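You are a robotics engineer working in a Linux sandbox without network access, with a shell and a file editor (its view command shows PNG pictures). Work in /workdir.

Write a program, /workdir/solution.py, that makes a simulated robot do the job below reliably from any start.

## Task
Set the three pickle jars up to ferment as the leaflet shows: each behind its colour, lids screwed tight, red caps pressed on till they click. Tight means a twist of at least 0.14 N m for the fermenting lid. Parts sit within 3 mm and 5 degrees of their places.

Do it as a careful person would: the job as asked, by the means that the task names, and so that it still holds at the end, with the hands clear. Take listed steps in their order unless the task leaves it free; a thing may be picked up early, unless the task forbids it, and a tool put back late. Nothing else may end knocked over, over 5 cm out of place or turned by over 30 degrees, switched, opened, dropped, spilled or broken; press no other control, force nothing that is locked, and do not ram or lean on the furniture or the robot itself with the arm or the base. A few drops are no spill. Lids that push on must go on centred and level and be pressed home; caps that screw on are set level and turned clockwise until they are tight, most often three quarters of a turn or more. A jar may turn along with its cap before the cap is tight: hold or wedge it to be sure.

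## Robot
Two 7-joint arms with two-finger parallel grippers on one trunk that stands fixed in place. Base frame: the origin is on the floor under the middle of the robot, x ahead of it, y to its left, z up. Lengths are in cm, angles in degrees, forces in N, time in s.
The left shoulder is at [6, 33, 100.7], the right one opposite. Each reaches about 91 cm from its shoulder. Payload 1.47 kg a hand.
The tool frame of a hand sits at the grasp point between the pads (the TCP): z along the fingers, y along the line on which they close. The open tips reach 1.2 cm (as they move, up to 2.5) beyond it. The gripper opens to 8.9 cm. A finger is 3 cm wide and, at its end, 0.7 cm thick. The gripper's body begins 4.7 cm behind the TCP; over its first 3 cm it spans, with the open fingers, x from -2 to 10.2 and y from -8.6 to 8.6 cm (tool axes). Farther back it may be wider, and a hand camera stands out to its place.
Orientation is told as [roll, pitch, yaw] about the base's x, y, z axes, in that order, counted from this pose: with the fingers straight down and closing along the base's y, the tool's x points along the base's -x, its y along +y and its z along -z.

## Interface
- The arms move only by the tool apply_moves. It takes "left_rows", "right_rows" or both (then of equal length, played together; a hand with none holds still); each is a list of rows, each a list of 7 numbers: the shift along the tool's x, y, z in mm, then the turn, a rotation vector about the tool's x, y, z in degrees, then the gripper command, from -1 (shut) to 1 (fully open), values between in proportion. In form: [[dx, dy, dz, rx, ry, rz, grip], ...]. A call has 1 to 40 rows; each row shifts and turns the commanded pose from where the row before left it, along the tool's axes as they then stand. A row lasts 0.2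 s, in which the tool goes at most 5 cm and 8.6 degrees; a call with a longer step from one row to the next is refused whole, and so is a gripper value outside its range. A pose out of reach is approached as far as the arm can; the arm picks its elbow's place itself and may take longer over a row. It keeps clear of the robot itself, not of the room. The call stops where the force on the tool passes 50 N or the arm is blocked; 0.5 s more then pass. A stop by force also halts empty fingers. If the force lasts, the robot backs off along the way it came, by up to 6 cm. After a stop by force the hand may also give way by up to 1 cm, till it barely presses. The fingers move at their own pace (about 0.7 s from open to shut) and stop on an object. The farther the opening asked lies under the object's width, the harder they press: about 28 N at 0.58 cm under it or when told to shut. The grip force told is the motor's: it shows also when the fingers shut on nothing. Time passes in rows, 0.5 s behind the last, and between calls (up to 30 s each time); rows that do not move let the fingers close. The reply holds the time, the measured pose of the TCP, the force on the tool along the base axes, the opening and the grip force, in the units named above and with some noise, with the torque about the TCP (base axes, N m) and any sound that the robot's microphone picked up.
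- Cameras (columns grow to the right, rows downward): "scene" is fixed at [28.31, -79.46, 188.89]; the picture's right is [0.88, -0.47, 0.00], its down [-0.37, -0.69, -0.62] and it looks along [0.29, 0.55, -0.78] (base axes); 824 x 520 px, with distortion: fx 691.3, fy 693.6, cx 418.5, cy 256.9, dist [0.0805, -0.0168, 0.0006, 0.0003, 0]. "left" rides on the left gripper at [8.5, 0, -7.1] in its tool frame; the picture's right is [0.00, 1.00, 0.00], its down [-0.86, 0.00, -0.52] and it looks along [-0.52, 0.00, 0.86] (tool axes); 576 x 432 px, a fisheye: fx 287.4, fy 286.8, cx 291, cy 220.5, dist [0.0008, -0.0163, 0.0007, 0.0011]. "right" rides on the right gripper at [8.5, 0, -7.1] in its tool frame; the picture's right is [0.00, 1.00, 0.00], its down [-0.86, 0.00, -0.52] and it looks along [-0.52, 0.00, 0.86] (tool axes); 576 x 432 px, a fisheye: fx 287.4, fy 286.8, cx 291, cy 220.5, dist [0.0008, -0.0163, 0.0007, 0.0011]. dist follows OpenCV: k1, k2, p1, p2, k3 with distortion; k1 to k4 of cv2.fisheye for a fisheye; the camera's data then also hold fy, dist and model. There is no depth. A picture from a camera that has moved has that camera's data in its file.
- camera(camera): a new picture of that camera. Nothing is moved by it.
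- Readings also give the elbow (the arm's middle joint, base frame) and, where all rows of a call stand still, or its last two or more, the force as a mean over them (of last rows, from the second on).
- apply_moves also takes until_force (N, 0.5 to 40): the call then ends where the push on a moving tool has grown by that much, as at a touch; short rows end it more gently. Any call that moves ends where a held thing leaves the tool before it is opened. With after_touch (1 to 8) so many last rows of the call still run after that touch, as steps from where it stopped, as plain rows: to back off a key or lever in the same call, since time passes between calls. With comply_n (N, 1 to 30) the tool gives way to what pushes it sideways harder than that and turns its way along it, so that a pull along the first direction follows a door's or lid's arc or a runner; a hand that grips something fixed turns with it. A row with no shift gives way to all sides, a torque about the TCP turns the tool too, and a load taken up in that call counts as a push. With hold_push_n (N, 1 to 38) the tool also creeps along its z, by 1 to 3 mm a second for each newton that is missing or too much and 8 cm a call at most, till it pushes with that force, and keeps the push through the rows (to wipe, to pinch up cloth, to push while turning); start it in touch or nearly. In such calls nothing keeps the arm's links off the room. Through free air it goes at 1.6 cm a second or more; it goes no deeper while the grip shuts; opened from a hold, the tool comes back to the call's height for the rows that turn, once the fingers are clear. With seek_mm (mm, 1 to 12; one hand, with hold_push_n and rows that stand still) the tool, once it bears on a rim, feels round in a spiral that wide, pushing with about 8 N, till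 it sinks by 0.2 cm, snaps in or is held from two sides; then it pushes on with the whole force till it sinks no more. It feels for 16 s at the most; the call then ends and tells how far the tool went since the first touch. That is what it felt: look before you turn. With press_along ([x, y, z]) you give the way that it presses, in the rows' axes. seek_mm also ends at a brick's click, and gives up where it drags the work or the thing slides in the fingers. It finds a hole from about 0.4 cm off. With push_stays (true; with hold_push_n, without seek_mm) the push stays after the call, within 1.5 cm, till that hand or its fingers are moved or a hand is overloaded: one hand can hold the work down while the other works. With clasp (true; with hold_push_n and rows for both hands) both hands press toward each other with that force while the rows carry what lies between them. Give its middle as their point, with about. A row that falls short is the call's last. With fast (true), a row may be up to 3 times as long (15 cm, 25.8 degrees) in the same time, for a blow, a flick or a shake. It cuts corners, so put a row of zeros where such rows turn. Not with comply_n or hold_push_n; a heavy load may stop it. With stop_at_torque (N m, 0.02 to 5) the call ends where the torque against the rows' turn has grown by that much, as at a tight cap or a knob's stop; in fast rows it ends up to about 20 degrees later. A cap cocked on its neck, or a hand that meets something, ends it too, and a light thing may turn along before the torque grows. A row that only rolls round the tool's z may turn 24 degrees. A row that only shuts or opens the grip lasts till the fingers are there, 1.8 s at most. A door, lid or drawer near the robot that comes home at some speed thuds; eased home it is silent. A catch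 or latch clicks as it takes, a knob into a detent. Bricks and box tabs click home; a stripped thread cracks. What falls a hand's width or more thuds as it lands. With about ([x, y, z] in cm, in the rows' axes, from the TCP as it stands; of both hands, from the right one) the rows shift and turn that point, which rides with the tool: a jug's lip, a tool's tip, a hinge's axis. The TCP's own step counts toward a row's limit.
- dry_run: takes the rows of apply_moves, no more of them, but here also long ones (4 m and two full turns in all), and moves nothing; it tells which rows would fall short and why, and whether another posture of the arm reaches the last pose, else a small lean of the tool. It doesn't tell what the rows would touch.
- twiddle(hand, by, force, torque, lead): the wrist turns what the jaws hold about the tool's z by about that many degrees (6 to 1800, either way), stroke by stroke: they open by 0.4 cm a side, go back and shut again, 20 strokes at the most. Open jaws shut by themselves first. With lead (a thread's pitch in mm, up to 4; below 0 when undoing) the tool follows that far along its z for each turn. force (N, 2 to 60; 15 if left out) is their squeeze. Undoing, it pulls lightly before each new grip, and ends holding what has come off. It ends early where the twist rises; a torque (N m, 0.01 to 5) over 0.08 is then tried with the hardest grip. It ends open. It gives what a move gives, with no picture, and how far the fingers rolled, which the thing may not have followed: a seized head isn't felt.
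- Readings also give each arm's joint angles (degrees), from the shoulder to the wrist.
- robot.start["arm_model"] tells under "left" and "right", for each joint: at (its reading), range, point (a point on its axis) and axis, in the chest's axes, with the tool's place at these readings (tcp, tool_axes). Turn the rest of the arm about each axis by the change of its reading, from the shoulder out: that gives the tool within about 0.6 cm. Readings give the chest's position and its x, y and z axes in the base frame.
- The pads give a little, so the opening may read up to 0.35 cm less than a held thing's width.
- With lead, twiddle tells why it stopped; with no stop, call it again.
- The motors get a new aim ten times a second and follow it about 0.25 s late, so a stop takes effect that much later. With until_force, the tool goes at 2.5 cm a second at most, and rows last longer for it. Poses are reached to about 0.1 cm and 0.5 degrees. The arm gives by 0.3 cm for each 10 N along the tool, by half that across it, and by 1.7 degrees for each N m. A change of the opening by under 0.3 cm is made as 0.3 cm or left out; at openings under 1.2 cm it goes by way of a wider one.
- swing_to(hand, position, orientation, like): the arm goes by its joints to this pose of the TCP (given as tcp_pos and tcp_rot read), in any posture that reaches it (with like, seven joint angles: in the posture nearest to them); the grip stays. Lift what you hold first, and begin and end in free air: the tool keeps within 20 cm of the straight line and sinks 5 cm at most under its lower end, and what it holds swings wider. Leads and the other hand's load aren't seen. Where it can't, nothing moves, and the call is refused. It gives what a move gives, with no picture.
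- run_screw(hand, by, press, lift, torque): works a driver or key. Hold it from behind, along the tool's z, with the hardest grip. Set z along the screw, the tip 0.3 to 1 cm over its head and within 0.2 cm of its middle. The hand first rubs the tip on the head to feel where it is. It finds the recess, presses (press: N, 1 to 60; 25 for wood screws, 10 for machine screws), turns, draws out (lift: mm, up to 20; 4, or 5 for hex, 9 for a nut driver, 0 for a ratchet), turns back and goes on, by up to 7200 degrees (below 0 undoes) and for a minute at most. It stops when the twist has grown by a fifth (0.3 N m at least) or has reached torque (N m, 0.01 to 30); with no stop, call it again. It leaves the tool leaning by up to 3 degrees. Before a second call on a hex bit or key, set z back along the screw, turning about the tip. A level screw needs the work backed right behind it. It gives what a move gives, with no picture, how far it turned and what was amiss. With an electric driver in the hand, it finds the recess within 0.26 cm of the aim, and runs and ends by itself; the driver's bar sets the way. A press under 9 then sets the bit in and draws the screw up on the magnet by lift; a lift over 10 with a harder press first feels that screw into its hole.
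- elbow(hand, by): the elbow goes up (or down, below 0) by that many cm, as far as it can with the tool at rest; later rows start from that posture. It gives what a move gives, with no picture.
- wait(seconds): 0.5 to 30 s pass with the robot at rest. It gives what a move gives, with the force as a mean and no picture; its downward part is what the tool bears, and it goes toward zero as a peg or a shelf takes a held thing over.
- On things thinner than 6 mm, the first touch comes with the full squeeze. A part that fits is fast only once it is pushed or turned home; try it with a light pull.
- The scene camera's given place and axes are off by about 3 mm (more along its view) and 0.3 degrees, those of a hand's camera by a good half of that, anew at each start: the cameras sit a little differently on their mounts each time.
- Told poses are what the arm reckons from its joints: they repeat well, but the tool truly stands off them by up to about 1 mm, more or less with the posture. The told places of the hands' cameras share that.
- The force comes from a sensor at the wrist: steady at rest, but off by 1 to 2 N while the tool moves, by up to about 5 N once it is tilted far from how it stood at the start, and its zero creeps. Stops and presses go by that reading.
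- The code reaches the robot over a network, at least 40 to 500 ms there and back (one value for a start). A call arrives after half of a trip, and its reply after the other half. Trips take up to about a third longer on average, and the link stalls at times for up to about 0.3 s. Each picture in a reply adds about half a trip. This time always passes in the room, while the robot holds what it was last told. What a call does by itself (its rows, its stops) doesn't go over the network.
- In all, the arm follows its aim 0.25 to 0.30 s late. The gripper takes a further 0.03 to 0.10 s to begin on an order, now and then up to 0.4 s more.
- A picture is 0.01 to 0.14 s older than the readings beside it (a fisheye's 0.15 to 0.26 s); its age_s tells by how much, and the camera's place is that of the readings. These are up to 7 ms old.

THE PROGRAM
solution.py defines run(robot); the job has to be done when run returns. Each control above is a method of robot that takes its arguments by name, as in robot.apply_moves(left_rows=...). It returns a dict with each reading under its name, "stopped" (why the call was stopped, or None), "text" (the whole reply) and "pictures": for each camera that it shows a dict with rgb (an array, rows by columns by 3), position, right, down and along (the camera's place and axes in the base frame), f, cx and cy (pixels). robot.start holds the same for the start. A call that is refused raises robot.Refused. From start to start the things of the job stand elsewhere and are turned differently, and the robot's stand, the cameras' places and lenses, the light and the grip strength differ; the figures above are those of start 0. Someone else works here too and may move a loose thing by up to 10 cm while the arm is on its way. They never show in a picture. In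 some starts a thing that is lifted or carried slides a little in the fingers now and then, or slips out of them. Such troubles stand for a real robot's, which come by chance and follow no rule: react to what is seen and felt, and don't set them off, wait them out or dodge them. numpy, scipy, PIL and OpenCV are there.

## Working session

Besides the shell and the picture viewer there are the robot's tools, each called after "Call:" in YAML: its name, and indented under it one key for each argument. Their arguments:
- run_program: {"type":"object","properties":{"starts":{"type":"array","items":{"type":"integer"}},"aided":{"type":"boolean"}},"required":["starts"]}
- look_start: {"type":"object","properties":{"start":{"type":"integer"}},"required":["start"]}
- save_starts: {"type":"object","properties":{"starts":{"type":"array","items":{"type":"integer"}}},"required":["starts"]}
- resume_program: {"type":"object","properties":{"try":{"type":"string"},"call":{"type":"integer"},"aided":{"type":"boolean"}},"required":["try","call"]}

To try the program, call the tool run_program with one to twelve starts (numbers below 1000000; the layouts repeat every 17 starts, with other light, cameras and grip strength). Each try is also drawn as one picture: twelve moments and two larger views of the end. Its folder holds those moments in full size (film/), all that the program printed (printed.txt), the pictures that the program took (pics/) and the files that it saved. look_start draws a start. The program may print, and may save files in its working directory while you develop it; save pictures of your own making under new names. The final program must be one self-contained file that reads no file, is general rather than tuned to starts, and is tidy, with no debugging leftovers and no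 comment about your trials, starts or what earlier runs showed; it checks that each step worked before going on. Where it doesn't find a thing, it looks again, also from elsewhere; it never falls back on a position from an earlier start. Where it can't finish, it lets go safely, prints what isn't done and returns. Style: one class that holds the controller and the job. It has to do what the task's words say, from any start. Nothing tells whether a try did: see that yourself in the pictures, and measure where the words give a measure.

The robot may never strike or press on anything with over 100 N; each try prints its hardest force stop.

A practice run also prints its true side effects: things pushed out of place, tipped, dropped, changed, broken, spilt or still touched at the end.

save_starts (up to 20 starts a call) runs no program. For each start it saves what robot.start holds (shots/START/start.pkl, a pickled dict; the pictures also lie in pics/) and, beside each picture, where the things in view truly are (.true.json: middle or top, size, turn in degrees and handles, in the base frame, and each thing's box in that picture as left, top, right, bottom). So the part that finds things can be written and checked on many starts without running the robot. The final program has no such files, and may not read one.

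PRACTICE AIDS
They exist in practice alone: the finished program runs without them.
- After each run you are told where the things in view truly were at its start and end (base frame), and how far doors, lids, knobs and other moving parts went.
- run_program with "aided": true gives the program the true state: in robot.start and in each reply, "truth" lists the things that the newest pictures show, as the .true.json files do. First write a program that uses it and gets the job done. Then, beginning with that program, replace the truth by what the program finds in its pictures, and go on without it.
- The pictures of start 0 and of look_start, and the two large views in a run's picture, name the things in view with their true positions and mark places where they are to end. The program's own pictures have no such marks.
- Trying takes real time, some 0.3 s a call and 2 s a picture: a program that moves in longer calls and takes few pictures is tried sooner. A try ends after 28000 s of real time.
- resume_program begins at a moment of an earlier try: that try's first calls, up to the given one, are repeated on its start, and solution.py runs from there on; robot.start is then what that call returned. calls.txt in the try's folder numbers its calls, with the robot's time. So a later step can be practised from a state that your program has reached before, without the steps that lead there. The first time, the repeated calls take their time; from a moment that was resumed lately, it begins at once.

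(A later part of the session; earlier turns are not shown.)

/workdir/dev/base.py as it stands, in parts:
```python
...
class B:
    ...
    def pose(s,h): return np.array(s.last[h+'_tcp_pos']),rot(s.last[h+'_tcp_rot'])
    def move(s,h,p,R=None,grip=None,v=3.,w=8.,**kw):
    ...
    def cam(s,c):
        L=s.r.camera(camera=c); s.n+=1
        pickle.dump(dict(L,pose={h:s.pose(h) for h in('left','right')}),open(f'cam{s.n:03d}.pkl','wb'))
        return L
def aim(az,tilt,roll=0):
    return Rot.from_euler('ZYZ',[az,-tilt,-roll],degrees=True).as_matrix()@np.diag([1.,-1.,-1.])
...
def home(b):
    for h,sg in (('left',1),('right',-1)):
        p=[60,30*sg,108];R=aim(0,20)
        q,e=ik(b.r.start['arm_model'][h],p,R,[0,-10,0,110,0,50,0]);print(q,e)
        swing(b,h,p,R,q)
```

View /workdir/dev/a.png

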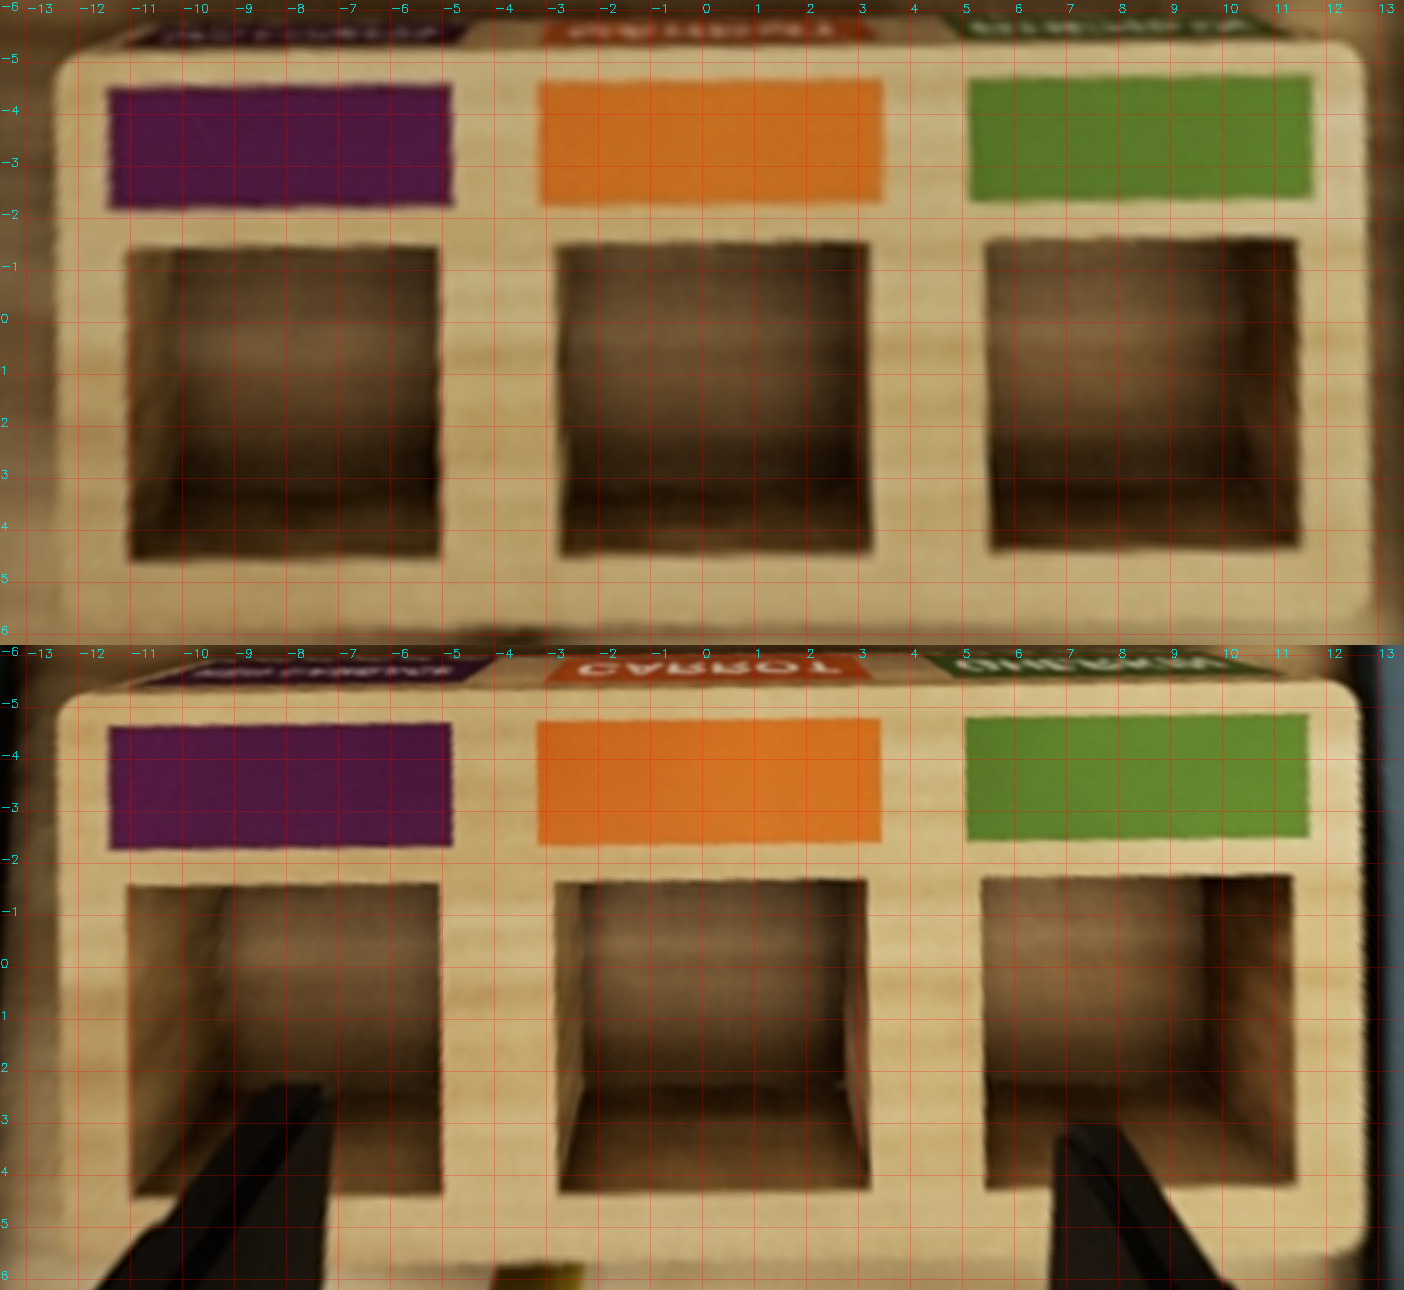

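View /workdir/dev/b.png

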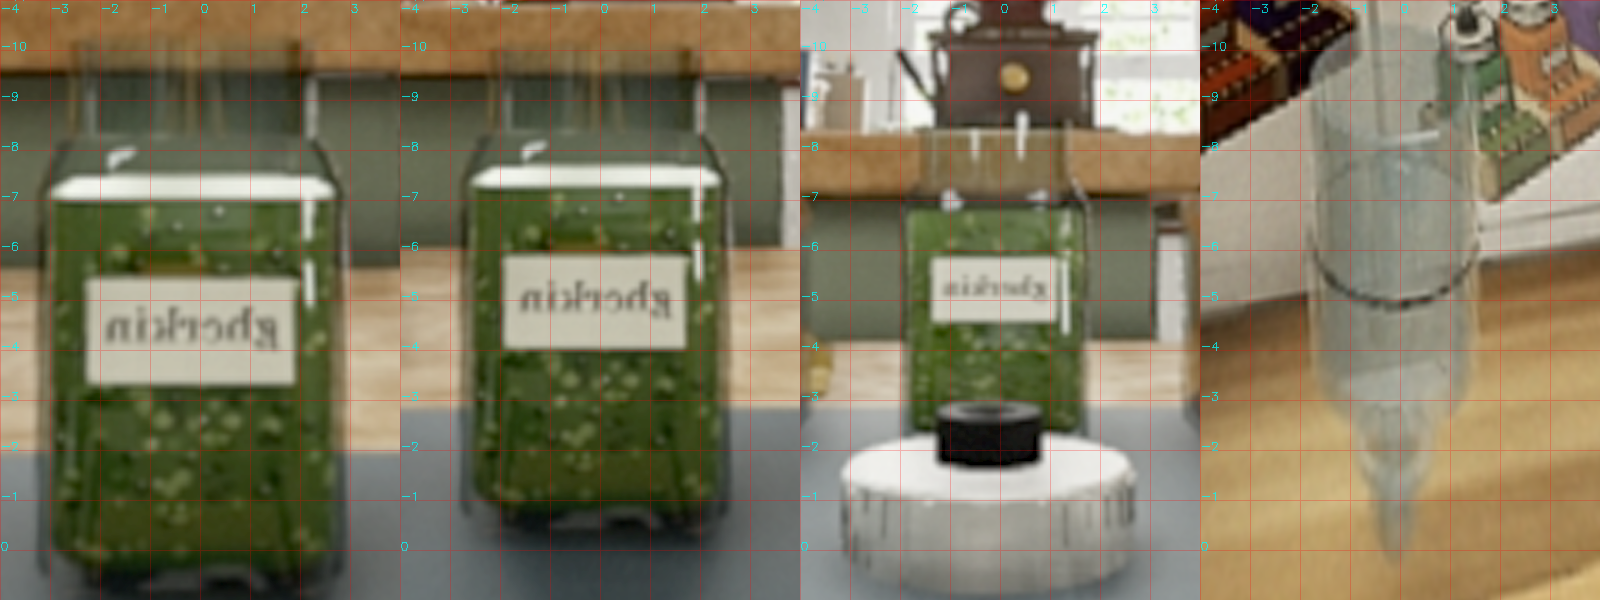

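```bash
cd /workdir
cat >> dev/base.py <<'E'
def show(tag,L,h):
    extra={k:v for k,v in L.items() if not k.startswith(('left_','right_','chest')) and k not in('text','truth','pictures','time','stopped') and 'joints allow' not in k}
    print(tag,L[h+'_tcp_pos'],L[h+'_tcp_rot'],'F',L[h+'_contact_force'],'T',L[h+'_ft_torque'],'w',L[h+'_width'],L[h+'_grasp_force'],L['stopped'] or '',L['time'],extra or '')
def rows(b,h,rs,tag='rows',**kw):
    b.last=b.r.apply_moves(**{h+'_rows':[[float(x) for x in r]+[float(b.grip[h])] for r in rs]},**kw); show(tag,b.last,h); return b.last
Z6=[0]*6
def jaws(b,h,w):
    b.grip[h]=max(-1,min(1,w/4.45-1)); rows(b,h,[Z6],'jaws')
def truth(b,name,near=None):
    T=[t for t in b.last['truth'] if t['name']==name]
    t=T[0] if near is None else min(T,key=lambda t:np.linalg.norm(np.array(t['centre'][:2])-near[:2]))
    print('   TRUTH',name,t['centre'],t['yaw'],t['tilt'],t['foot_top_z']); return np.array(t['centre']),t['yaw']
E
cat dev/base.py > solution.py; cat >> solution.py <<'E'
def run(robot):
    b=B(robot); home(b); h='left'
    for i in range(4): rows(b,h,[Z6],'zero')
    for i in range(4): rows(b,h,[[0,.5,0,0,0,0]],'y.5')
    for i in range(3): rows(b,h,[[0,.5,0,0,0,0],Z6,Z6],'y.5z')
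    rows(b,h,[[0,30,0,0,0,0]]*3,'y90')
    for i in range(3): show('wait',robot.wait(seconds=.5),h)
    rows(b,h,[Z6],'zero')
    b.cam('scene');rows(b,h,[Z6],'zero')
    c,yaw=truth(b,'red cabbage jar'); R=aim(yaw+90,15)
    b.move(h,c+[0,0,12],R); c,yaw=truth(b,'red cabbage jar'); R=aim(yaw+90,15);b.move(h,c+[0,0,12],R); b.cam(h);jaws(b,h,7.4)
    b.move(h,c+[0,0,2],R,v=2); jaws(b,h,0); rows(b,h,[Z6]*3);truth(b,'red cabbage jar')
    b.move(h,c+[0,0,8],R,v=1.5); rows(b,h,[Z6]*4); b.cam(h); cj,_=truth(b,'red cabbage jar'); off=b.pose(h)[0]-cj
    s,yaw=truth(b,'jar stand'); a=np.radians(yaw+90); f=np.array([np.cos(a),np.sin(a),0]); l=np.array([-f[1],f[0],0])
    P=s+1.4*f+8.2*l; P[2]=83.5; R=aim(yaw+90,15)
    b.move(h,P+off,R,v=2); b.cam(h);truth(b,'red cabbage jar');print(P)
    b.move(h,P+off-[0,0,5],R,v=.25,until_force=6);truth(b,'red cabbage jar')
    rows(b,h,[Z6]*10,'seek',hold_push_n=10,seek_mm=4,press_along=[float(x) for x in R.T@[0,0,-1]]);truth(b,'red cabbage jar');truth(b,'jar stand')
    jaws(b,h,7.4); b.move(h,P+[0,0,12]);truth(b,'red cabbage jar');truth(b,'jar stand'); b.cam(h)
E
```

```text
(no output)
```

Call:
run_program:
  starts: [12]
  aided: true

```text
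start 12: the program ran to its end; ended at 48 s after 37 calls; force stops 0; side effects: none; picture: runs/005_start12/film.png
truly, at the start (base frame, cm): jar stand middle [68.7, 6.0, 75.7], turned -93.0 degrees; red cabbage jar middle [75.0, 29.2, 80.0], turned -78.0 degrees; airlock middle [54.3, -22.8, 78.7], turned 81.0 degrees; airlock float middle [73.3, -33.4, 76.8], turned 56.0 degrees; carrot jar middle [71.1, 47.2, 80.0], turned -78.0 degrees; airlock middle [79.1, 0.0, 78.7], turned 170.0 degrees; airlock float middle [68.5, -22.0, 76.8], turned -90.0 degrees; gherkin jar middle [73.0, 38.2, 80.0], turned -78.0 degrees; airlock middle [58.0, -38.1, 78.7], turned -30.0 degrees; airlock float middle [52.4, -2.2, 75.8], turned 148.0 degrees; fermenting lid middle [59.4, 44.7, 76.3], turned -78.0 degrees; dust cap middle [61.0, -14.5, 75.7], turned -90.0 degrees; fermenting lid middle [62.3, 36.4, 76.3], turned 65.0 degrees; dust cap middle [61.0, -22.0, 75.7], turned -90.0 degrees; fermenting lid middle [63.2, 26.7, 76.3], turned -78.0 degrees; dust cap middle [61.0, -29.5, 75.7], turned -90.0 degrees
truly, at the end (base frame, cm): jar stand middle [68.7, 6.0, 75.7], turned -93.0 degrees; red cabbage jar middle [70.4, 14.1, 80.0], turned -93.0 degrees; airlock middle [54.3, -22.8, 78.7], turned 81.0 degrees; airlock float middle [73.3, -33.4, 76.8], turned 56.0 degrees; carrot jar middle [71.1, 47.2, 80.0], turned -78.0 degrees; airlock middle [79.1, 0.0, 78.7], turned 170.0 degrees; airlock float middle [68.5, -22.0, 76.8], turned -90.0 degrees; gherkin jar middle [73.0, 38.2, 80.0], turned -78.0 degrees; airlock middle [58.0, -38.1, 78.7], turned -30.0 degrees; airlock float middle [52.4, -2.2, 75.8], turned 148.0 degrees; fermenting lid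 middle [59.4, 44.7, 76.3], turned -78.0 degrees; dust cap middle [61.0, -14.5, 75.7], turned -90.0 degrees; fermenting lid middle [62.3, 36.4, 76.3], turned 65.0 degrees; dust cap middle [61.0, -22.0, 75.7], turned -90.0 degrees; fermenting lid middle [63.2, 26.7, 76.3], turned -78.0 degrees; dust cap middle [61.0, -29.5, 75.7], turned -90.0 degrees
97, 29.18, 92.07] [-0.1, 15.0, -168.3] F [0.2, 0.2, 0.9] T [-0.01, 0.07, 0.0] w 7.4 0.0  29.3 
move left [75.  29.2 82. ] [   0.   15. -168.] -> [75.02, 29.16, 82.03] [-0.1, 15.1, -167.8] F [0.3, 0.5, 0.6] T [-0.05, 0.05, 0.0] w 7.4 0.0 None 31.3 []
jaws [75.04, 29.18, 82.03] [-0.1, 15.1, -167.8] F [0.4, 1.3, 0.6] T [0.0, 0.01, 0.01] w 5.8 28.1  32.9 
rows [75.04, 29.18, 82.03] [-0.1, 15.1, -167.7] F [0.4, 0.4, 0.9] T [-0.02, 0.08, 0.0] w 5.8 27.8  34.1 
   TRUTH red cabbage jar [75.0, 29.1, 80.0] -78.0 0 [75.0, 85.0]
move left [75.  29.2 88. ] [   0.   15. -168.] -> [74.93, 29.2, 87.96] [-0.1, 15.1, -168.3] F [0.3, 0.4, -2.8] T [-0.04, 0.06, -0.01] w 5.8 27.6 None 35.5 []
rows [74.95, 29.22, 87.98] [-0.1, 15.1, -168.2] F [0.1, 0.0, -2.8] T [0.02, 0.05, 0.01] w 5.8 28.3  37.0 
   TRUTH red cabbage jar [74.9, 29.2, 85.9] -78.0 0 [80.9, 90.9]
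   TRUTH jar stand [68.7, 6.0, 75.7] -93.0 0 [74.0, 77.4]
move left [70.58 14.14 85.58] [  0.  15. 177.] -> [70.6, 14.18, 85.56] [-0.1, 15.0, 177.1] F [0.2, 0.5, -3.1] T [-0.02, 0.05, -0.01] w 5.8 27.8 None 39.4 []
   TRUTH red cabbage jar [70.6, 14.1, 83.5] -93.0 0 [78.5, 88.5]
[70.52723619 14.11549185 83.5       ]
move left [70.58 14.14 80.58] [  0.  15. 177.] -> [70.57, 14.14, 84.14] [0.1, 14.9, 177.0] F [-0.7, 0.3, -2.6] T [-0.01, 0.06, -0.02] w 5.8 27.7 stopped in row 9 (left hand): the force on the tool changed by as much as was asked; the commanded pose now lies on the row's line, as far along as the tool got 41.9 []
   TRUTH red cabbage jar [70.5, 14.1, 82.1] -93.0 0 [77.1, 87.1]
seek [70.5, 14.09, 82.05] [-0.2, 14.9, 177.2] F [-0.7, -0.5, -1.2] T [-0.02, 0.01, -0.01] w 5.8 27.8 stopped in row 10 (left hand): it sank and bears again, or is held from two sides; the commanded pose is now the measured one 45.4 {'the left tool went since the first touch': [-0.1, -0.03, -2.11], 'stopped in row 10 (left hand)': 'it sank and bears again, or is held from two sides; the commanded pose is now the measured one'}
   TRUTH red cabbage jar [70.4, 14.1, 80.0] -93.0 0 [75.0, 85.0]
   TRUTH jar stand [68.7, 6.0, 75.7] -93.0 0 [74.0, 77.4]
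jaws [70.5, 14.1, 82.05] [-0.1, 14.9, 177.3] F [-0.2, 0.1, 0.6] T [0.01, -0.02, 0.0] w 7.36 0.0  46.7 
move left [70.53 14.12 95.5 ] [-1.000e-01  1.490e+01  1.773e+02] -> [70.48, 14.15, 95.4] [-0.1, 14.8, 177.3] F [0.3, 0.0, 0.3] T [0.02, 0.06, 0.0] w 7.36 0.1 None 48.3 []
   TRUTH red cabbage jar [70.4, 14.1, 80.0] -93.0 0 [75.0, 85.0]
   TRUTH jar stand [68.7, 6.0, 75.7] -93.0 0 [74.0, 77.4]
```

```bash
cd /workdir; head -36 $(ls -d runs/* | tail -1)/printed.txt | cut -c1-200
```

```text
[  1.09479201  -3.56125123   2.43146647 109.03307302  -1.30772771
  54.55797457   4.12257157] 7.472931662382918e-16
swing left [60.0, 30.06, 108.0] [0.2, 20.0, -179.9] [7.5, -3.6, -3.9, 109.0, -1.6, 54.6, 4.3] [9.41, 32.9, 130.28] None 3.9
[  1.09833972  -3.51720614   2.4449187  108.99333459  -1.31532404
  54.56982264   4.1338274 ] 1.3430681062335981e-15
swing right [60.06, -30.1, 107.93] [-0.2, 20.1, -179.9] [8.2, -3.6, -4.6, 109.2, -1.6, 54.3, 4.2] [9.39, -32.89, 130.3] None 7.6
zero [59.99, 30.03, 107.98] [0.2, 20.0, 180.0] F [-0.4, 0.1, 0.7] T [0.03, -0.03, -0.01] w 8.88 0.0  8.4 
zero [59.98, 30.03, 107.99] [0.2, 20.0, 180.0] F [-0.4, 0.1, 0.6] T [0.03, -0.02, -0.01] w 8.88 0.1  9.3 
zero [59.98, 30.03, 107.99] [0.2, 20.0, 179.9] F [-0.5, 0.1, 0.5] T [0.03, -0.05, 0.0] w 8.88 0.1  10.1 
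zero [59.98, 30.03, 107.99] [0.2, 20.0, 180.0] F [-0.3, 0.0, 0.5] T [0.03, -0.03, 0.0] w 8.88 0.0  10.9 
y.5 [60.03, 29.91, 108.01] [0.2, 20.0, 180.0] F [0.2, 0.1, 0.2] T [0.01, 0.02, 0.0] w 8.88 0.0  11.9 
y.5 [60.03, 29.91, 108.0] [0.2, 20.0, 180.0] F [0.1, 0.2, 0.4] T [0.01, 0.03, -0.01] w 8.88 0.0  12.8 
y.5 [60.03, 29.91, 108.0] [0.2, 20.0, 180.0] F [0.1, 0.2, 0.4] T [0.01, 0.03, -0.01] w 8.88 0.0  13.6 
y.5 [59.96, 29.8, 108.01] [0.2, 20.0, 179.9] F [0.3, 0.2, 0.3] T [0.0, 0.05, -0.01] w 8.88 0.1  14.5 
y.5z [60.04, 29.74, 107.99] [0.2, 20.0, 179.9] F [0.3, 0.2, 0.3] T [0.0, 0.05, -0.01] w 8.88 0.0  15.7 
y.5z [60.04, 29.75, 107.99] [0.2, 20.0, 180.0] F [0.4, 0.3, 0.3] T [0.0, 0.06, -0.01] w 8.88 0.0  17.0 
y.5z [59.97, 29.65, 107.99] [0.2, 20.0, 179.9] F [-0.2, 0.5, 0.6] T [-0.03, -0.01, -0.02] w 8.88 0.1  18.2 
y90 [60.0, 20.71, 107.99] [0.1, 20.0, -180.0] F [0.3, 0.3, 0.4] T [-0.01, 0.06, -0.02] w 8.88 0.1  19.5 
wait [60.0, 20.66, 107.99] [0.2, 20.0, 180.0] F [0.2, 0.5, 0.6] T [-0.03, 0.06, -0.02] w 8.88 0.0  20.6 
wait [59.99, 20.67, 107.99] [0.2, 20.0, 180.0] F [0.3, 0.4, 0.5] T [-0.02, 0.07, -0.02] w 8.88 0.2  21.7 
wait [59.99, 20.66, 107.99] [0.2, 20.0, 180.0] F [0.3, 0.5, 0.6] T [-0.03, 0.07, -0.03] w 8.88 0.1  22.8 
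zero [59.99, 20.66, 107.99] [0.2, 20.0, 180.0] F [0.3, 0.4, 0.5] T [-0.02, 0.05, -0.02] w 8.88 0.1  23.6 
zero [59.99, 20.66, 107.99] [0.2, 20.0, 180.0] F [0.3, 0.4, 0.5] T [-0.02, 0.06, -0.02] w 8.88 0.1  24.6 
   TRUTH red cabbage jar [75.0, 29.2, 80.0] -78.0 0 [75.0, 85.0]
move left [75.  29.2 92. ] [   0.   15. -168.] -> [75.02, 29.33, 91.96] [-0.1, 14.9, -167.8] F [0.0, -0.5, 0.3] T [0.09, 0.01, 0.02] w 8.88 0.1 None 27.1 []
   TRUTH red cabbage jar [75.0, 29.2, 80.0] -78.0 0 [75.0, 85.0]
move left [75.  29.2 92. ] [   0.   15. -168.] -> [74.97, 29.19, 92.11] [-0.1, 15.0, -168.3] F [0.4, 0.0, 0.8] T [0.03, 0.1, 0.0] w 8.88 0.1 None 28.1 []
jaws [74.97, 29.18, 92.07] [-0.1, 15.0, -168.3] F [0.2, 0.2, 0.9] T [-0.01, 0.07, 0.0] w 7.4 0.0  29.3 
move left [75.  29.2 82. ] [   0.   15. -168.] -> [75.02, 29.16, 82.03] [-0.1, 15.1, -167.8] F [0.3, 0.5, 0.6] T [-0.05, 0.05, 0.0] w 7.4 0.0 None 31.3 []
jaws [75.04, 29.18, 82.03] [-0.1, 15.1, -167.8] F [0.4, 1.3, 0.6] T [0.0, 0.01, 0.01] w 5.8 28.1  32.9 
rows [75.04, 29.18, 82.03] [-0.1, 15.1, -167.7] F [0.4, 0.4, 0.9] T [-0.02, 0.08, 0.0] w 5.8 27.8  34.1 
   TRUTH red cabbage jar [75.0, 29.1, 80.0] -78.0 0 [75.0, 85.0]
move left [75.  29.2 88. ] [   0.   15. -168.] -> [74.93, 29.2, 87.96] [-0.1, 15.1, -168.3] F [0.3, 0.4, -2.8] T [-0.04, 0.06, -0.01] w 5.8 27.6 None 35.5 []
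rows [74.95, 29.22, 87.98] [-0.1, 15.1, -168.2] F [0.1, 0.0, -2.8] T [0.02, 0.05, 0.01] w 5.8 28.3  37.0 
   TRUTH red cabbage jar [74.9, 29.2, 85.9] -78.0 0 [80.9, 90.9]
   TRUTH jar stand [68.7, 6.0, 75.7] -93.0 0 [74.0, 77.4]
```

```bash
cd /workdir
cat >> dev/base.py <<'E'
import builtins
def print(*a): 
    with open('log.txt','a') as f: builtins.print(*a,file=f)
def rel(b,h,d,n=1,tag='rel',**kw):
    R=b.pose(h)[1]; return rows(b,h,[[*(R.T@np.array(d)*10/n),0,0,0]]*n,tag,**kw)
E
cat dev/base.py > solution.py; cat >> solution.py <<'E'
def run(robot):
    b=B(robot); h='left'; b.grip[h]=.66; b.cam('scene'); rows(b,h,[Z6])
    c,_=truth(b,'fermenting lid',np.array([63,26])); R=aim(0,0,90)
    b.move(h,c+[0,0,16],R); c,_=truth(b,'fermenting lid',c)
    b.move(h,[c[0],c[1],77.4],R,v=2); jaws(b,h,0); rel(b,h,[0,0,14],7); b.cam(h); c,_=truth(b,'fermenting lid',c); off=b.pose(h)[0]-c
    j,_=truth(b,'red cabbage jar'); R=aim(0,0,-150)
    b.move(h,j+[0,0,10]+off,R); c,_=truth(b,'fermenting lid',j); rel(b,h,[j[0]-c[0],j[1]-c[1],-3],3); b.cam(h); rows(b,h,[Z6]*3);truth(b,'fermenting lid',j)
    rel(b,h,[0,0,-2.5],25,until_force=3); rows(b,h,[Z6]*3); truth(b,'fermenting lid',j)
    for i in range(15):
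        L=rows(b,h,[[0,0,0,0,0,5]]*4,'turn',hold_push_n=4,stop_at_torque=.2); truth(b,'fermenting lid',j);truth(b,'red cabbage jar')
        if L['stopped']: break
    print(L['text'])
    b.last=robot.twiddle(hand=h,by=720,force=28,torque=.25,lead=3); show('twiddle',b.last,h)
    truth(b,'fermenting lid',j);truth(b,'red cabbage jar');truth(b,'jar stand')
    jaws(b,h,7.4);rel(b,h,[0,0,10],5);b.cam(h)
E
```

```text
(no output)
```

Call:
resume_program:
  try: "005_start12"
  call: 37
  aided: true

```text
start 12: the program ran to its end; ended at 131 s after 32 calls; force stops 0; side effects: none; picture: runs/006_start12/film.png
truly, at the start (base frame, cm): jar stand middle [68.7, 6.0, 75.7], turned -93.0 degrees; red cabbage jar middle [75.0, 29.2, 80.0], turned -78.0 degrees; airlock middle [54.3, -22.8, 78.7], turned 81.0 degrees; airlock float middle [73.3, -33.4, 76.8], turned 56.0 degrees; carrot jar middle [71.1, 47.2, 80.0], turned -78.0 degrees; airlock middle [79.1, 0.0, 78.7], turned 170.0 degrees; airlock float middle [68.5, -22.0, 76.8], turned -90.0 degrees; gherkin jar middle [73.0, 38.2, 80.0], turned -78.0 degrees; airlock middle [58.0, -38.1, 78.7], turned -30.0 degrees; airlock float middle [52.4, -2.2, 75.8], turned 148.0 degrees; fermenting lid middle [59.4, 44.7, 76.3], turned -78.0 degrees; dust cap middle [61.0, -14.5, 75.7], turned -90.0 degrees; fermenting lid middle [62.3, 36.4, 76.3], turned 65.0 degrees; dust cap middle [61.0, -22.0, 75.7], turned -90.0 degrees; fermenting lid middle [63.2, 26.7, 76.3], turned -78.0 degrees; dust cap middle [61.0, -29.5, 75.7], turned -90.0 degrees
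truly, at the end (base frame, cm): jar stand middle [67.0, 6.4, 75.7], turned -106.0 degrees; red cabbage jar middle [70.4, 14.0, 80.0], turned -106.0 degrees; airlock middle [54.3, -22.8, 78.7], turned 81.0 degrees; airlock float middle [73.3, -33.4, 76.8], turned 56.0 degrees; carrot jar middle [71.1, 47.2, 80.0], turned -78.0 degrees; airlock middle [79.1, 0.0, 78.7], turned 170.0 degrees; airlock float middle [68.5, -22.0, 76.8], turned -90.0 degrees; gherkin jar middle [73.0, 38.2, 80.0], turned -78.0 degrees; airlock middle [58.0, -38.1, 78.7], turned -30.0 degrees; airlock float middle [52.4, -2.2, 75.8], turned 148.0 degrees; fermenting lid middle [59.4, 44.7, 76.3], turned -78.0 degrees; dust cap middle [61.0, -14.5, 75.7], turned -90.0 degrees; fermenting lid middle [62.3, 36.4, 76.3], turned 65.0 degrees; dust cap middle [61.0, -22.0, 75.7], turned -90.0 degrees; fermenting lid middle [70.4, 14.0, 85.0], turned 150.0 degrees; dust cap middle [61.0, -29.5, 75.7], turned -90.0 degrees
```

```bash
cd /workdir; cat $(ls -d runs/* | tail -1)/log.txt | egrep -v "^(right_|left_|chest)" | cut -c1-420
```

```text
rows [70.5, 14.13, 95.45] [-0.1, 14.9, 177.3] F [0.3, 0.1, 0.7] T [0.01, 0.07, 0.0] w 7.36 0.1  49.5 
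   TRUTH fermenting lid [63.2, 26.7, 76.3] -78.0 0 [75.0, 77.7]
move left [63.2 26.7 92.3] [ 0.  0. 90.] -> [63.18, 26.69, 92.37] [0.1, 0.0, 89.8] F [0.2, -0.2, 0.5] T [0.03, 0.03, 0.01] w 7.36 0.0 None 52.6 []
   TRUTH fermenting lid [63.2, 26.7, 76.3] -78.0 0 [75.0, 77.7]
move left [63.2 26.7 77.4] [ 0.  0. 90.] -> [63.26, 26.72, 77.38] [0.1, 0.0, 90.0] F [-0.1, 0.0, 0.7] T [0.0, -0.01, 0.0] w 7.36 0.0 None 54.9 []
jaws [63.27, 26.72, 77.39] [0.0, 0.1, 90.0] F [0.0, -0.1, 0.8] T [0.02, 0.01, 0.01] w 5.68 27.7  56.7 
rel [63.22, 26.72, 91.47] [0.0, 0.1, 90.0] F [0.0, 0.0, 0.1] T [0.0, 0.0, 0.01] w 5.68 27.6  58.7 
   TRUTH fermenting lid [63.2, 26.6, 90.4] -78.0 0 [89.1, 91.8]
   TRUTH red cabbage jar [70.4, 14.1, 80.0] -93.0 0 [75.0, 85.0]
move left [70.42 14.22 91.07] [  0.   0. -30.] -> [70.48, 14.25, 90.92] [0.2, 0.2, -29.8] F [-0.1, -0.4, -0.3] T [0.06, 0.0, 0.01] w 5.68 28.2 None 62.8 []
   TRUTH fermenting lid [70.4, 14.2, 89.9] 162.0 0 [88.5, 91.3]
rel [70.43, 14.13, 87.89] [0.3, 0.2, -29.7] F [0.1, -0.1, 0.6] T [0.02, 0.01, 0.0] w 5.68 27.8  64.1 
rows [70.44, 14.11, 87.93] [0.3, 0.2, -29.7] F [-0.1, 0.1, 0.4] T [-0.01, -0.02, 0.0] w 5.68 28.2  65.5 
   TRUTH fermenting lid [70.4, 14.1, 86.9] 162.0 0 [85.6, 88.3]
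rel [70.41, 14.12, 86.37] [0.2, 0.1, -29.7] F [-0.8, 0.1, 0.7] T [0.0, 0.0, 0.0] w 5.68 28.0 stopped in row 19 (left hand): the force on the tool changed by as much as was asked; the commanded pose now lies on the row's line, as far along as the tool got 69.8 {'stopped in row 19 (left hand)': "the force on the tool changed by as much as was asked; the commanded pose now lies on the row's line, as far along as the too
rows [70.41, 14.12, 86.37] [0.2, 0.1, -29.7] F [-0.6, 0.1, 0.5] T [0.0, 0.02, 0.0] w 5.68 27.7  71.0 
   TRUTH fermenting lid [70.4, 14.1, 85.4] 162.0 0 [84.0, 86.7]
turn [70.44, 14.14, 86.34] [0.2, 0.0, -38.9] F [-1.4, 0.7, 2.7] T [-0.03, -0.08, 0.01] w 5.68 27.7  72.2 {'left hand out of reach, approached as far as the arm can': 'row 2 (row 2: joint 7 at its end (1 is at the shoulder); short by 0.0 cm and 1.0 degrees)'}
   TRUTH fermenting lid [70.4, 14.1, 85.4] 153.0 0 [84.0, 86.7]
   TRUTH red cabbage jar [70.4, 14.1, 80.0] -94.0 0 [75.0, 85.0]
turn [70.43, 14.11, 86.33] [0.1, 0.0, -38.9] F [-1.5, 0.3, 3.7] T [0.04, 0.08, 0.01] w 5.64 27.3  73.0 {'left hand out of reach, approached as far as the arm can': 'row 1 (row 1: joint 7 at its end (1 is at the shoulder); short by 0.0 cm and 5.0 degrees)'}
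   TRUTH fermenting lid [70.4, 14.1, 85.4] 153.0 0 [84.0, 86.7]
   TRUTH red cabbage jar [70.4, 14.1, 80.0] -94.0 0 [75.0, 85.0]
turn [70.43, 14.11, 86.33] [0.1, 0.0, -38.9] F [-1.5, 0.2, 3.7] T [0.04, 0.06, 0.01] w 5.64 27.4  73.9 {'left hand out of reach, approached as far as the arm can': 'row 1 (row 1: joint 7 at its end (1 is at the shoulder); short by 0.0 cm and 5.0 degrees)'}
   TRUTH fermenting lid [70.4, 14.1, 85.4] 153.0 0 [84.0, 86.7]
   TRUTH red cabbage jar [70.4, 14.1, 80.0] -94.0 0 [75.0, 85.0]
turn [70.43, 14.1, 86.33] [0.1, 0.0, -38.9] F [-1.5, 0.2, 3.6] T [0.04, 0.06, 0.01] w 5.64 27.2  74.7 {'left hand out of reach, approached as far as the arm can': 'row 1 (row 1: joint 7 at its end (1 is at the shoulder); short by 0.0 cm and 5.0 degrees)'}
   TRUTH fermenting lid [70.4, 14.1, 85.4] 153.0 0 [84.0, 86.7]
   TRUTH red cabbage jar [70.4, 14.1, 80.0] -94.0 0 [75.0, 85.0]
turn [70.43, 14.1, 86.33] [0.1, 0.0, -38.9] F [-1.3, 0.0, 3.7] T [0.05, 0.06, 0.01] w 5.64 27.5  75.5 {'left hand out of reach, approached as far as the arm can': 'row 1 (row 1: joint 7 at its end (1 is at the shoulder); short by 0.0 cm and 5.0 degrees)'}
   TRUTH fermenting lid [70.4, 14.1, 85.4] 153.0 0 [84.0, 86.7]
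   TRUTH red cabbage jar [70.4, 14.1, 80.0] -93.0 0 [75.0, 85.0]
turn [70.43, 14.1, 86.33] [0.1, 0.0, -38.9] F [-1.3, 0.2, 3.6] T [0.04, 0.06, 0.01] w 5.64 28.0  76.4 {'left hand out of reach, approached as far as the arm can': 'row 1 (row 1: joint 7 at its end (1 is at the shoulder); short by 0.0 cm and 5.0 degrees)'}
   TRUTH fermenting lid [70.4, 14.1, 85.4] 153.0 0 [84.0, 86.7]
   TRUTH red cabbage jar [70.4, 14.1, 80.0] -93.0 0 [75.0, 85.0]
turn [70.44, 14.1, 86.33] [0.1, 0.0, -38.9] F [-1.2, 0.1, 3.5] T [0.04, 0.06, 0.01] w 5.64 28.3  77.2 {'left hand out of reach, approached as far as the arm can': 'row 1 (row 1: joint 7 at its end (1 is at the shoulder); short by 0.0 cm and 5.0 degrees)'}
   TRUTH fermenting lid [70.4, 14.1, 85.4] 153.0 0 [84.0, 86.7]
   TRUTH red cabbage jar [70.4, 14.1, 80.0] -93.0 0 [75.0, 85.0]
turn [70.44, 14.1, 86.33] [0.2, 0.0, -38.9] F [-1.2, 0.0, 3.4] T [0.06, 0.05, 0.01] w 5.64 27.4  78.1 {'left hand out of reach, approached as far as the arm can': 'row 1 (row 1: joint 7 at its end (1 is at the shoulder); short by 0.0 cm and 5.0 degrees)'}
   TRUTH fermenting lid [70.4, 14.1, 85.4] 153.0 0 [84.0, 86.7]
   TRUTH red cabbage jar [70.4, 14.1, 80.0] -93.0 0 [75.0, 85.0]
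turn [70.44, 14.1, 86.33] [0.2, 0.0, -38.9] F [-1.1, 0.1, 3.5] T [0.04, 0.06, 0.01] w 5.64 27.9  78.9 {'left hand out of reach, approached as far as the arm can': 'row 1 (row 1: joint 7 at its end (1 is at the shoulder); short by 0.0 cm and 5.0 degrees)'}
   TRUTH fermenting lid [70.4, 14.1, 85.4] 153.0 0 [84.0, 86.7]
   TRUTH red cabbage jar [70.4, 14.1, 80.0] -93.0 0 [75.0, 85.0]
turn [70.44, 14.1, 86.33] [0.2, 0.0, -38.9] F [-1.2, 0.0, 3.4] T [0.04, 0.04, 0.01] w 5.64 27.4  79.8 {'left hand out of reach, approached as far as the arm can': 'row 1 (row 1: joint 7 at its end (1 is at the shoulder); short by 0.0 cm and 5.0 degrees)'}
   TRUTH fermenting lid [70.4, 14.1, 85.4] 153.0 0 [84.0, 86.7]
   TRUTH red cabbage jar [70.4, 14.1, 80.0] -93.0 0 [75.0, 85.0]
turn [70.44, 14.1, 86.33] [0.2, 0.0, -38.9] F [-1.2, 0.0, 3.6] T [0.05, 0.04, 0.01] w 5.64 27.8  80.6 {'left hand out of reach, approached as far as the arm can': 'row 1 (row 1: joint 7 at its end (1 is at the shoulder); short by 0.0 cm and 5.0 degrees)'}
   TRUTH fermenting lid [70.4, 14.1, 85.4] 153.0 0 [84.0, 86.7]
   TRUTH red cabbage jar [70.4, 14.1, 80.0] -93.0 0 [75.0, 85.0]
turn [70.44, 14.1, 86.33] [0.2, 0.0, -38.9] F [-1.0, 0.0, 3.6] T [0.05, 0.06, 0.01] w 5.64 28.3  81.5 {'left hand out of reach, approached as far as the arm can': 'row 1 (row 1: joint 7 at its end (1 is at the shoulder); short by 0.0 cm and 5.0 degrees)'}
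   TRUTH fermenting lid [70.4, 14.1, 85.4] 153.0 0 [84.0, 86.7]
   TRUTH red cabbage jar [70.4, 14.1, 80.0] -93.0 0 [75.0, 85.0]
turn [70.44, 14.1, 86.33] [0.2, 0.0, -38.9] F [-1.0, -0.1, 3.5] T [0.05, 0.05, 0.01] w 5.64 27.8  82.3 {'left hand out of reach, approached as far as the arm can': 'row 1 (row 1: joint 7 at its end (1 is at the shoulder); short by 0.0 cm and 5.0 degrees)'}
   TRUTH fermenting lid [70.4, 14.1, 85.4] 153.0 0 [84.0, 86.7]
   TRUTH red cabbage jar [70.4, 14.1, 80.0] -93.0 0 [75.0, 85.0]
turn [70.45, 14.1, 86.33] [0.2, 0.0, -38.9] F [-1.0, -0.1, 3.5] T [0.05, 0.04, 0.01] w 5.64 28.0  83.2 {'left hand out of reach, approached as far as the arm can': 'row 1 (row 1: joint 7 at its end (1 is at the shoulder); short by 0.0 cm and 5.0 degrees)'}
   TRUTH fermenting lid [70.4, 14.1, 85.4] 153.0 0 [84.0, 86.7]
   TRUTH red cabbage jar [70.4, 14.1, 80.0] -93.0 0 [75.0, 85.0]
turn [70.45, 14.1, 86.33] [0.2, 0.0, -38.9] F [-1.0, 0.0, 3.5] T [0.03, 0.03, 0.01] w 5.64 27.5  84.0 {'left hand out of reach, approached as far as the arm can': 'row 1 (row 1: joint 7 at its end (1 is at the shoulder); short by 0.0 cm and 5.0 degrees)'}
   TRUTH fermenting lid [70.4, 14.1, 85.4] 153.0 0 [84.0, 86.7]
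   TRUTH red cabbage jar [70.4, 14.1, 80.0] -93.0 0 [75.0, 85.0]
time: 84.0
left hand out of reach, approached as far as the arm can: row 1 (row 1: joint 7 at its end (1 is at the shoulder); short by 0.0 cm and 5.0 degrees)
left joints allow a turn about the tool's z of: [0.0, -350.0]
twiddle [70.43, 14.15, 85.84] [-0.2, -0.6, 135.0] F [0.1, -0.1, 0.2] T [0.01, 0.02, 0.01] w 7.05 0.1 the twist at the wrist rose to the torque asked for 128.7 {'fingers rolled': 349.0, 'strokes': 5}
   TRUTH fermenting lid [70.4, 14.0, 85.0] 150.0 0 [83.6, 86.3]
   TRUTH red cabbage jar [70.4, 14.0, 80.0] -106.0 0 [75.0, 85.0]
   TRUTH jar stand [67.0, 6.4, 75.7] -106.0 0 [74.0, 77.4]
jaws [70.43, 14.15, 85.84] [-0.2, -0.6, 135.0] F [0.1, -0.1, 0.1] T [0.01, 0.01, 0.01] w 7.32 0.1  129.5 
rel [70.42, 14.21, 95.76] [-0.2, -0.6, 135.1] F [0.0, 0.1, -0.1] T [-0.01, -0.01, 0.0] w 7.32 0.2  131.2 
```

```bash
cd /workdir; tail -2 runs/006_start12/calls.txt
sed -i "s/and 'joints allow' not in k}/and 'joints allow' not in k and 'stopped' not in k}/; s/L\['stopped'\] or ''/(L['stopped'] or '')[8:75]/" dev/base.py
cat dev/base.py > solution.py; cat >> solution.py <<'E'
def run(robot):
    b=B(robot); h='left'; b.grip[h]=.66; b.cam('scene'); rows(b,h,[Z6])
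    j,_=truth(b,'fermenting lid',np.array([70,14]))
    def fetch(name,near,dz,w,R,zc):
        c,_=truth(b,name,np.array(near)); b.move(h,[c[0]-3,c[1],102],R); b.move(h,[c[0]-3,c[1],90],R); b.cam(h); jaws(b,h,w); c,_=truth(b,name,c)
        g=c+[0,0,dz]-R[:,2]*1.2
        b.move(h,g+[0,0,5],R,v=2);b.move(h,g,R,v=1); b.cam(h); jaws(b,h,0); rel(b,h,[0,0,zc+3-c[2]],10); c,_=truth(b,name,c); b.cam(h)
        rel(b,h,[*(j-c)[:2],0],10); c,_=truth(b,name,j); rel(b,h,[*(j-c)[:2],zc-c[2]],3); rows(b,h,[Z6]*3); truth(b,name,j); b.cam(h)
    R=aim(-20,35)
    fetch('airlock',[79,0],2.5,5.5,R,91.5)
    rel(b,h,[0,0,-3],30,until_force=3);truth(b,'airlock',j)
    for i in range(16):
        L=rows(b,h,[[*(R.T@[0,0,-1.5]),0,0,0],Z6,Z6],'push'); truth(b,'airlock',j)
        if L['left_contact_force'][2]>30: break
    rel(b,h,[0,0,.02*L['left_contact_force'][2]],2);jaws(b,h,5); rel(b,h,-R[:,2]*6,4); truth(b,'airlock',j); b.cam(h)
    b.move(h,[58,14,97],aim(0,60));b.cam(h); b.move(h,[58,14,102],aim(0,20))
    R=aim(-20,10)
    fetch('airlock float',[52,-2],2.0,4.5,R,96.5)
    rel(b,h,[0,0,-4],20,until_force=2);truth(b,'airlock float',j); rel(b,h,[0,0,.2]); b.cam(h); jaws(b,h,3.2); rel(b,h,[0,0,5],4);truth(b,'airlock float',j); b.cam(h)
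    b.move(h,[66,14,102],aim(0,30));b.cam(h)
    R=aim(-20,10)
    fetch('dust cap',[61,-14],.95,6,R,95.5)
    rel(b,h,[0,0,-3],30,until_force=3);truth(b,'dust cap',j)
    for i in range(16):
        L=rows(b,h,[[*(R.T@[0,0,-1.]),0,0,0],Z6,Z6],'push'); truth(b,'dust cap',j)
        if L['left_contact_force'][2]>30: break
    rel(b,h,[0,0,.025*L['left_contact_force'][2]],2);jaws(b,h,5.5); rel(b,h,[0,0,5],4);truth(b,'dust cap',j);truth(b,'airlock',j); b.cam(h)
E
```

```text
68 131.2 s apply_moves
69 131.3 s camera
```

Call:
resume_program:
  try: "006_start12"
  call: 69
  aided: true

```text
start 12: the program ran to its end; ended at 259 s after 97 calls; force stops 0; side effects: none; picture: runs/007_start12/film.png
truly, at the start (base frame, cm): jar stand middle [68.7, 6.0, 75.7], turned -93.0 degrees; red cabbage jar middle [75.0, 29.2, 80.0], turned -78.0 degrees; airlock middle [54.3, -22.8, 78.7], turned 81.0 degrees; airlock float middle [73.3, -33.4, 76.8], turned 56.0 degrees; carrot jar middle [71.1, 47.2, 80.0], turned -78.0 degrees; airlock middle [79.1, 0.0, 78.7], turned 170.0 degrees; airlock float middle [68.5, -22.0, 76.8], turned -90.0 degrees; gherkin jar middle [73.0, 38.2, 80.0], turned -78.0 degrees; airlock middle [58.0, -38.1, 78.7], turned -30.0 degrees; airlock float middle [52.4, -2.2, 75.8], turned 148.0 degrees; fermenting lid middle [59.4, 44.7, 76.3], turned -78.0 degrees; dust cap middle [61.0, -14.5, 75.7], turned -90.0 degrees; fermenting lid middle [62.3, 36.4, 76.3], turned 65.0 degrees; dust cap middle [61.0, -22.0, 75.7], turned -90.0 degrees; fermenting lid middle [63.2, 26.7, 76.3], turned -78.0 degrees; dust cap middle [61.0, -29.5, 75.7], turned -90.0 degrees
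truly, at the end (base frame, cm): jar stand middle [67.0, 6.4, 75.7], turned -106.0 degrees; red cabbage jar middle [70.5, 14.0, 80.0], turned -106.0 degrees; airlock middle [54.3, -22.8, 78.7], turned 81.0 degrees; airlock float middle [73.3, -33.4, 76.8], turned 56.0 degrees; carrot jar middle [71.1, 47.2, 80.0], turned -78.0 degrees; airlock middle [70.5, 14.0, 89.2], turned 167.0 degrees; airlock float middle [68.5, -22.0, 76.8], turned -90.0 degrees; gherkin jar middle [73.0, 38.2, 80.0], turned -78.0 degrees; airlock middle [58.0, -38.1, 78.7], turned -30.0 degrees; airlock float middle [70.4, 14.0, 90.8], turned 139.0 degrees; fermenting lid middle [59.4, 44.7, 76.3], turned -78.0 degrees; dust cap middle [70.5, 14.0, 93.6], turned -91.0 degrees; fermenting lid middle [62.3, 36.4, 76.3], turned 65.0 degrees; dust cap middle [61.0, -22.0, 75.7], turned -90.0 degrees; fermenting lid middle [70.5, 14.0, 85.0], turned 149.0 degrees; dust cap middle [61.0, -29.5, 75.7], turned -90.0 degrees
```

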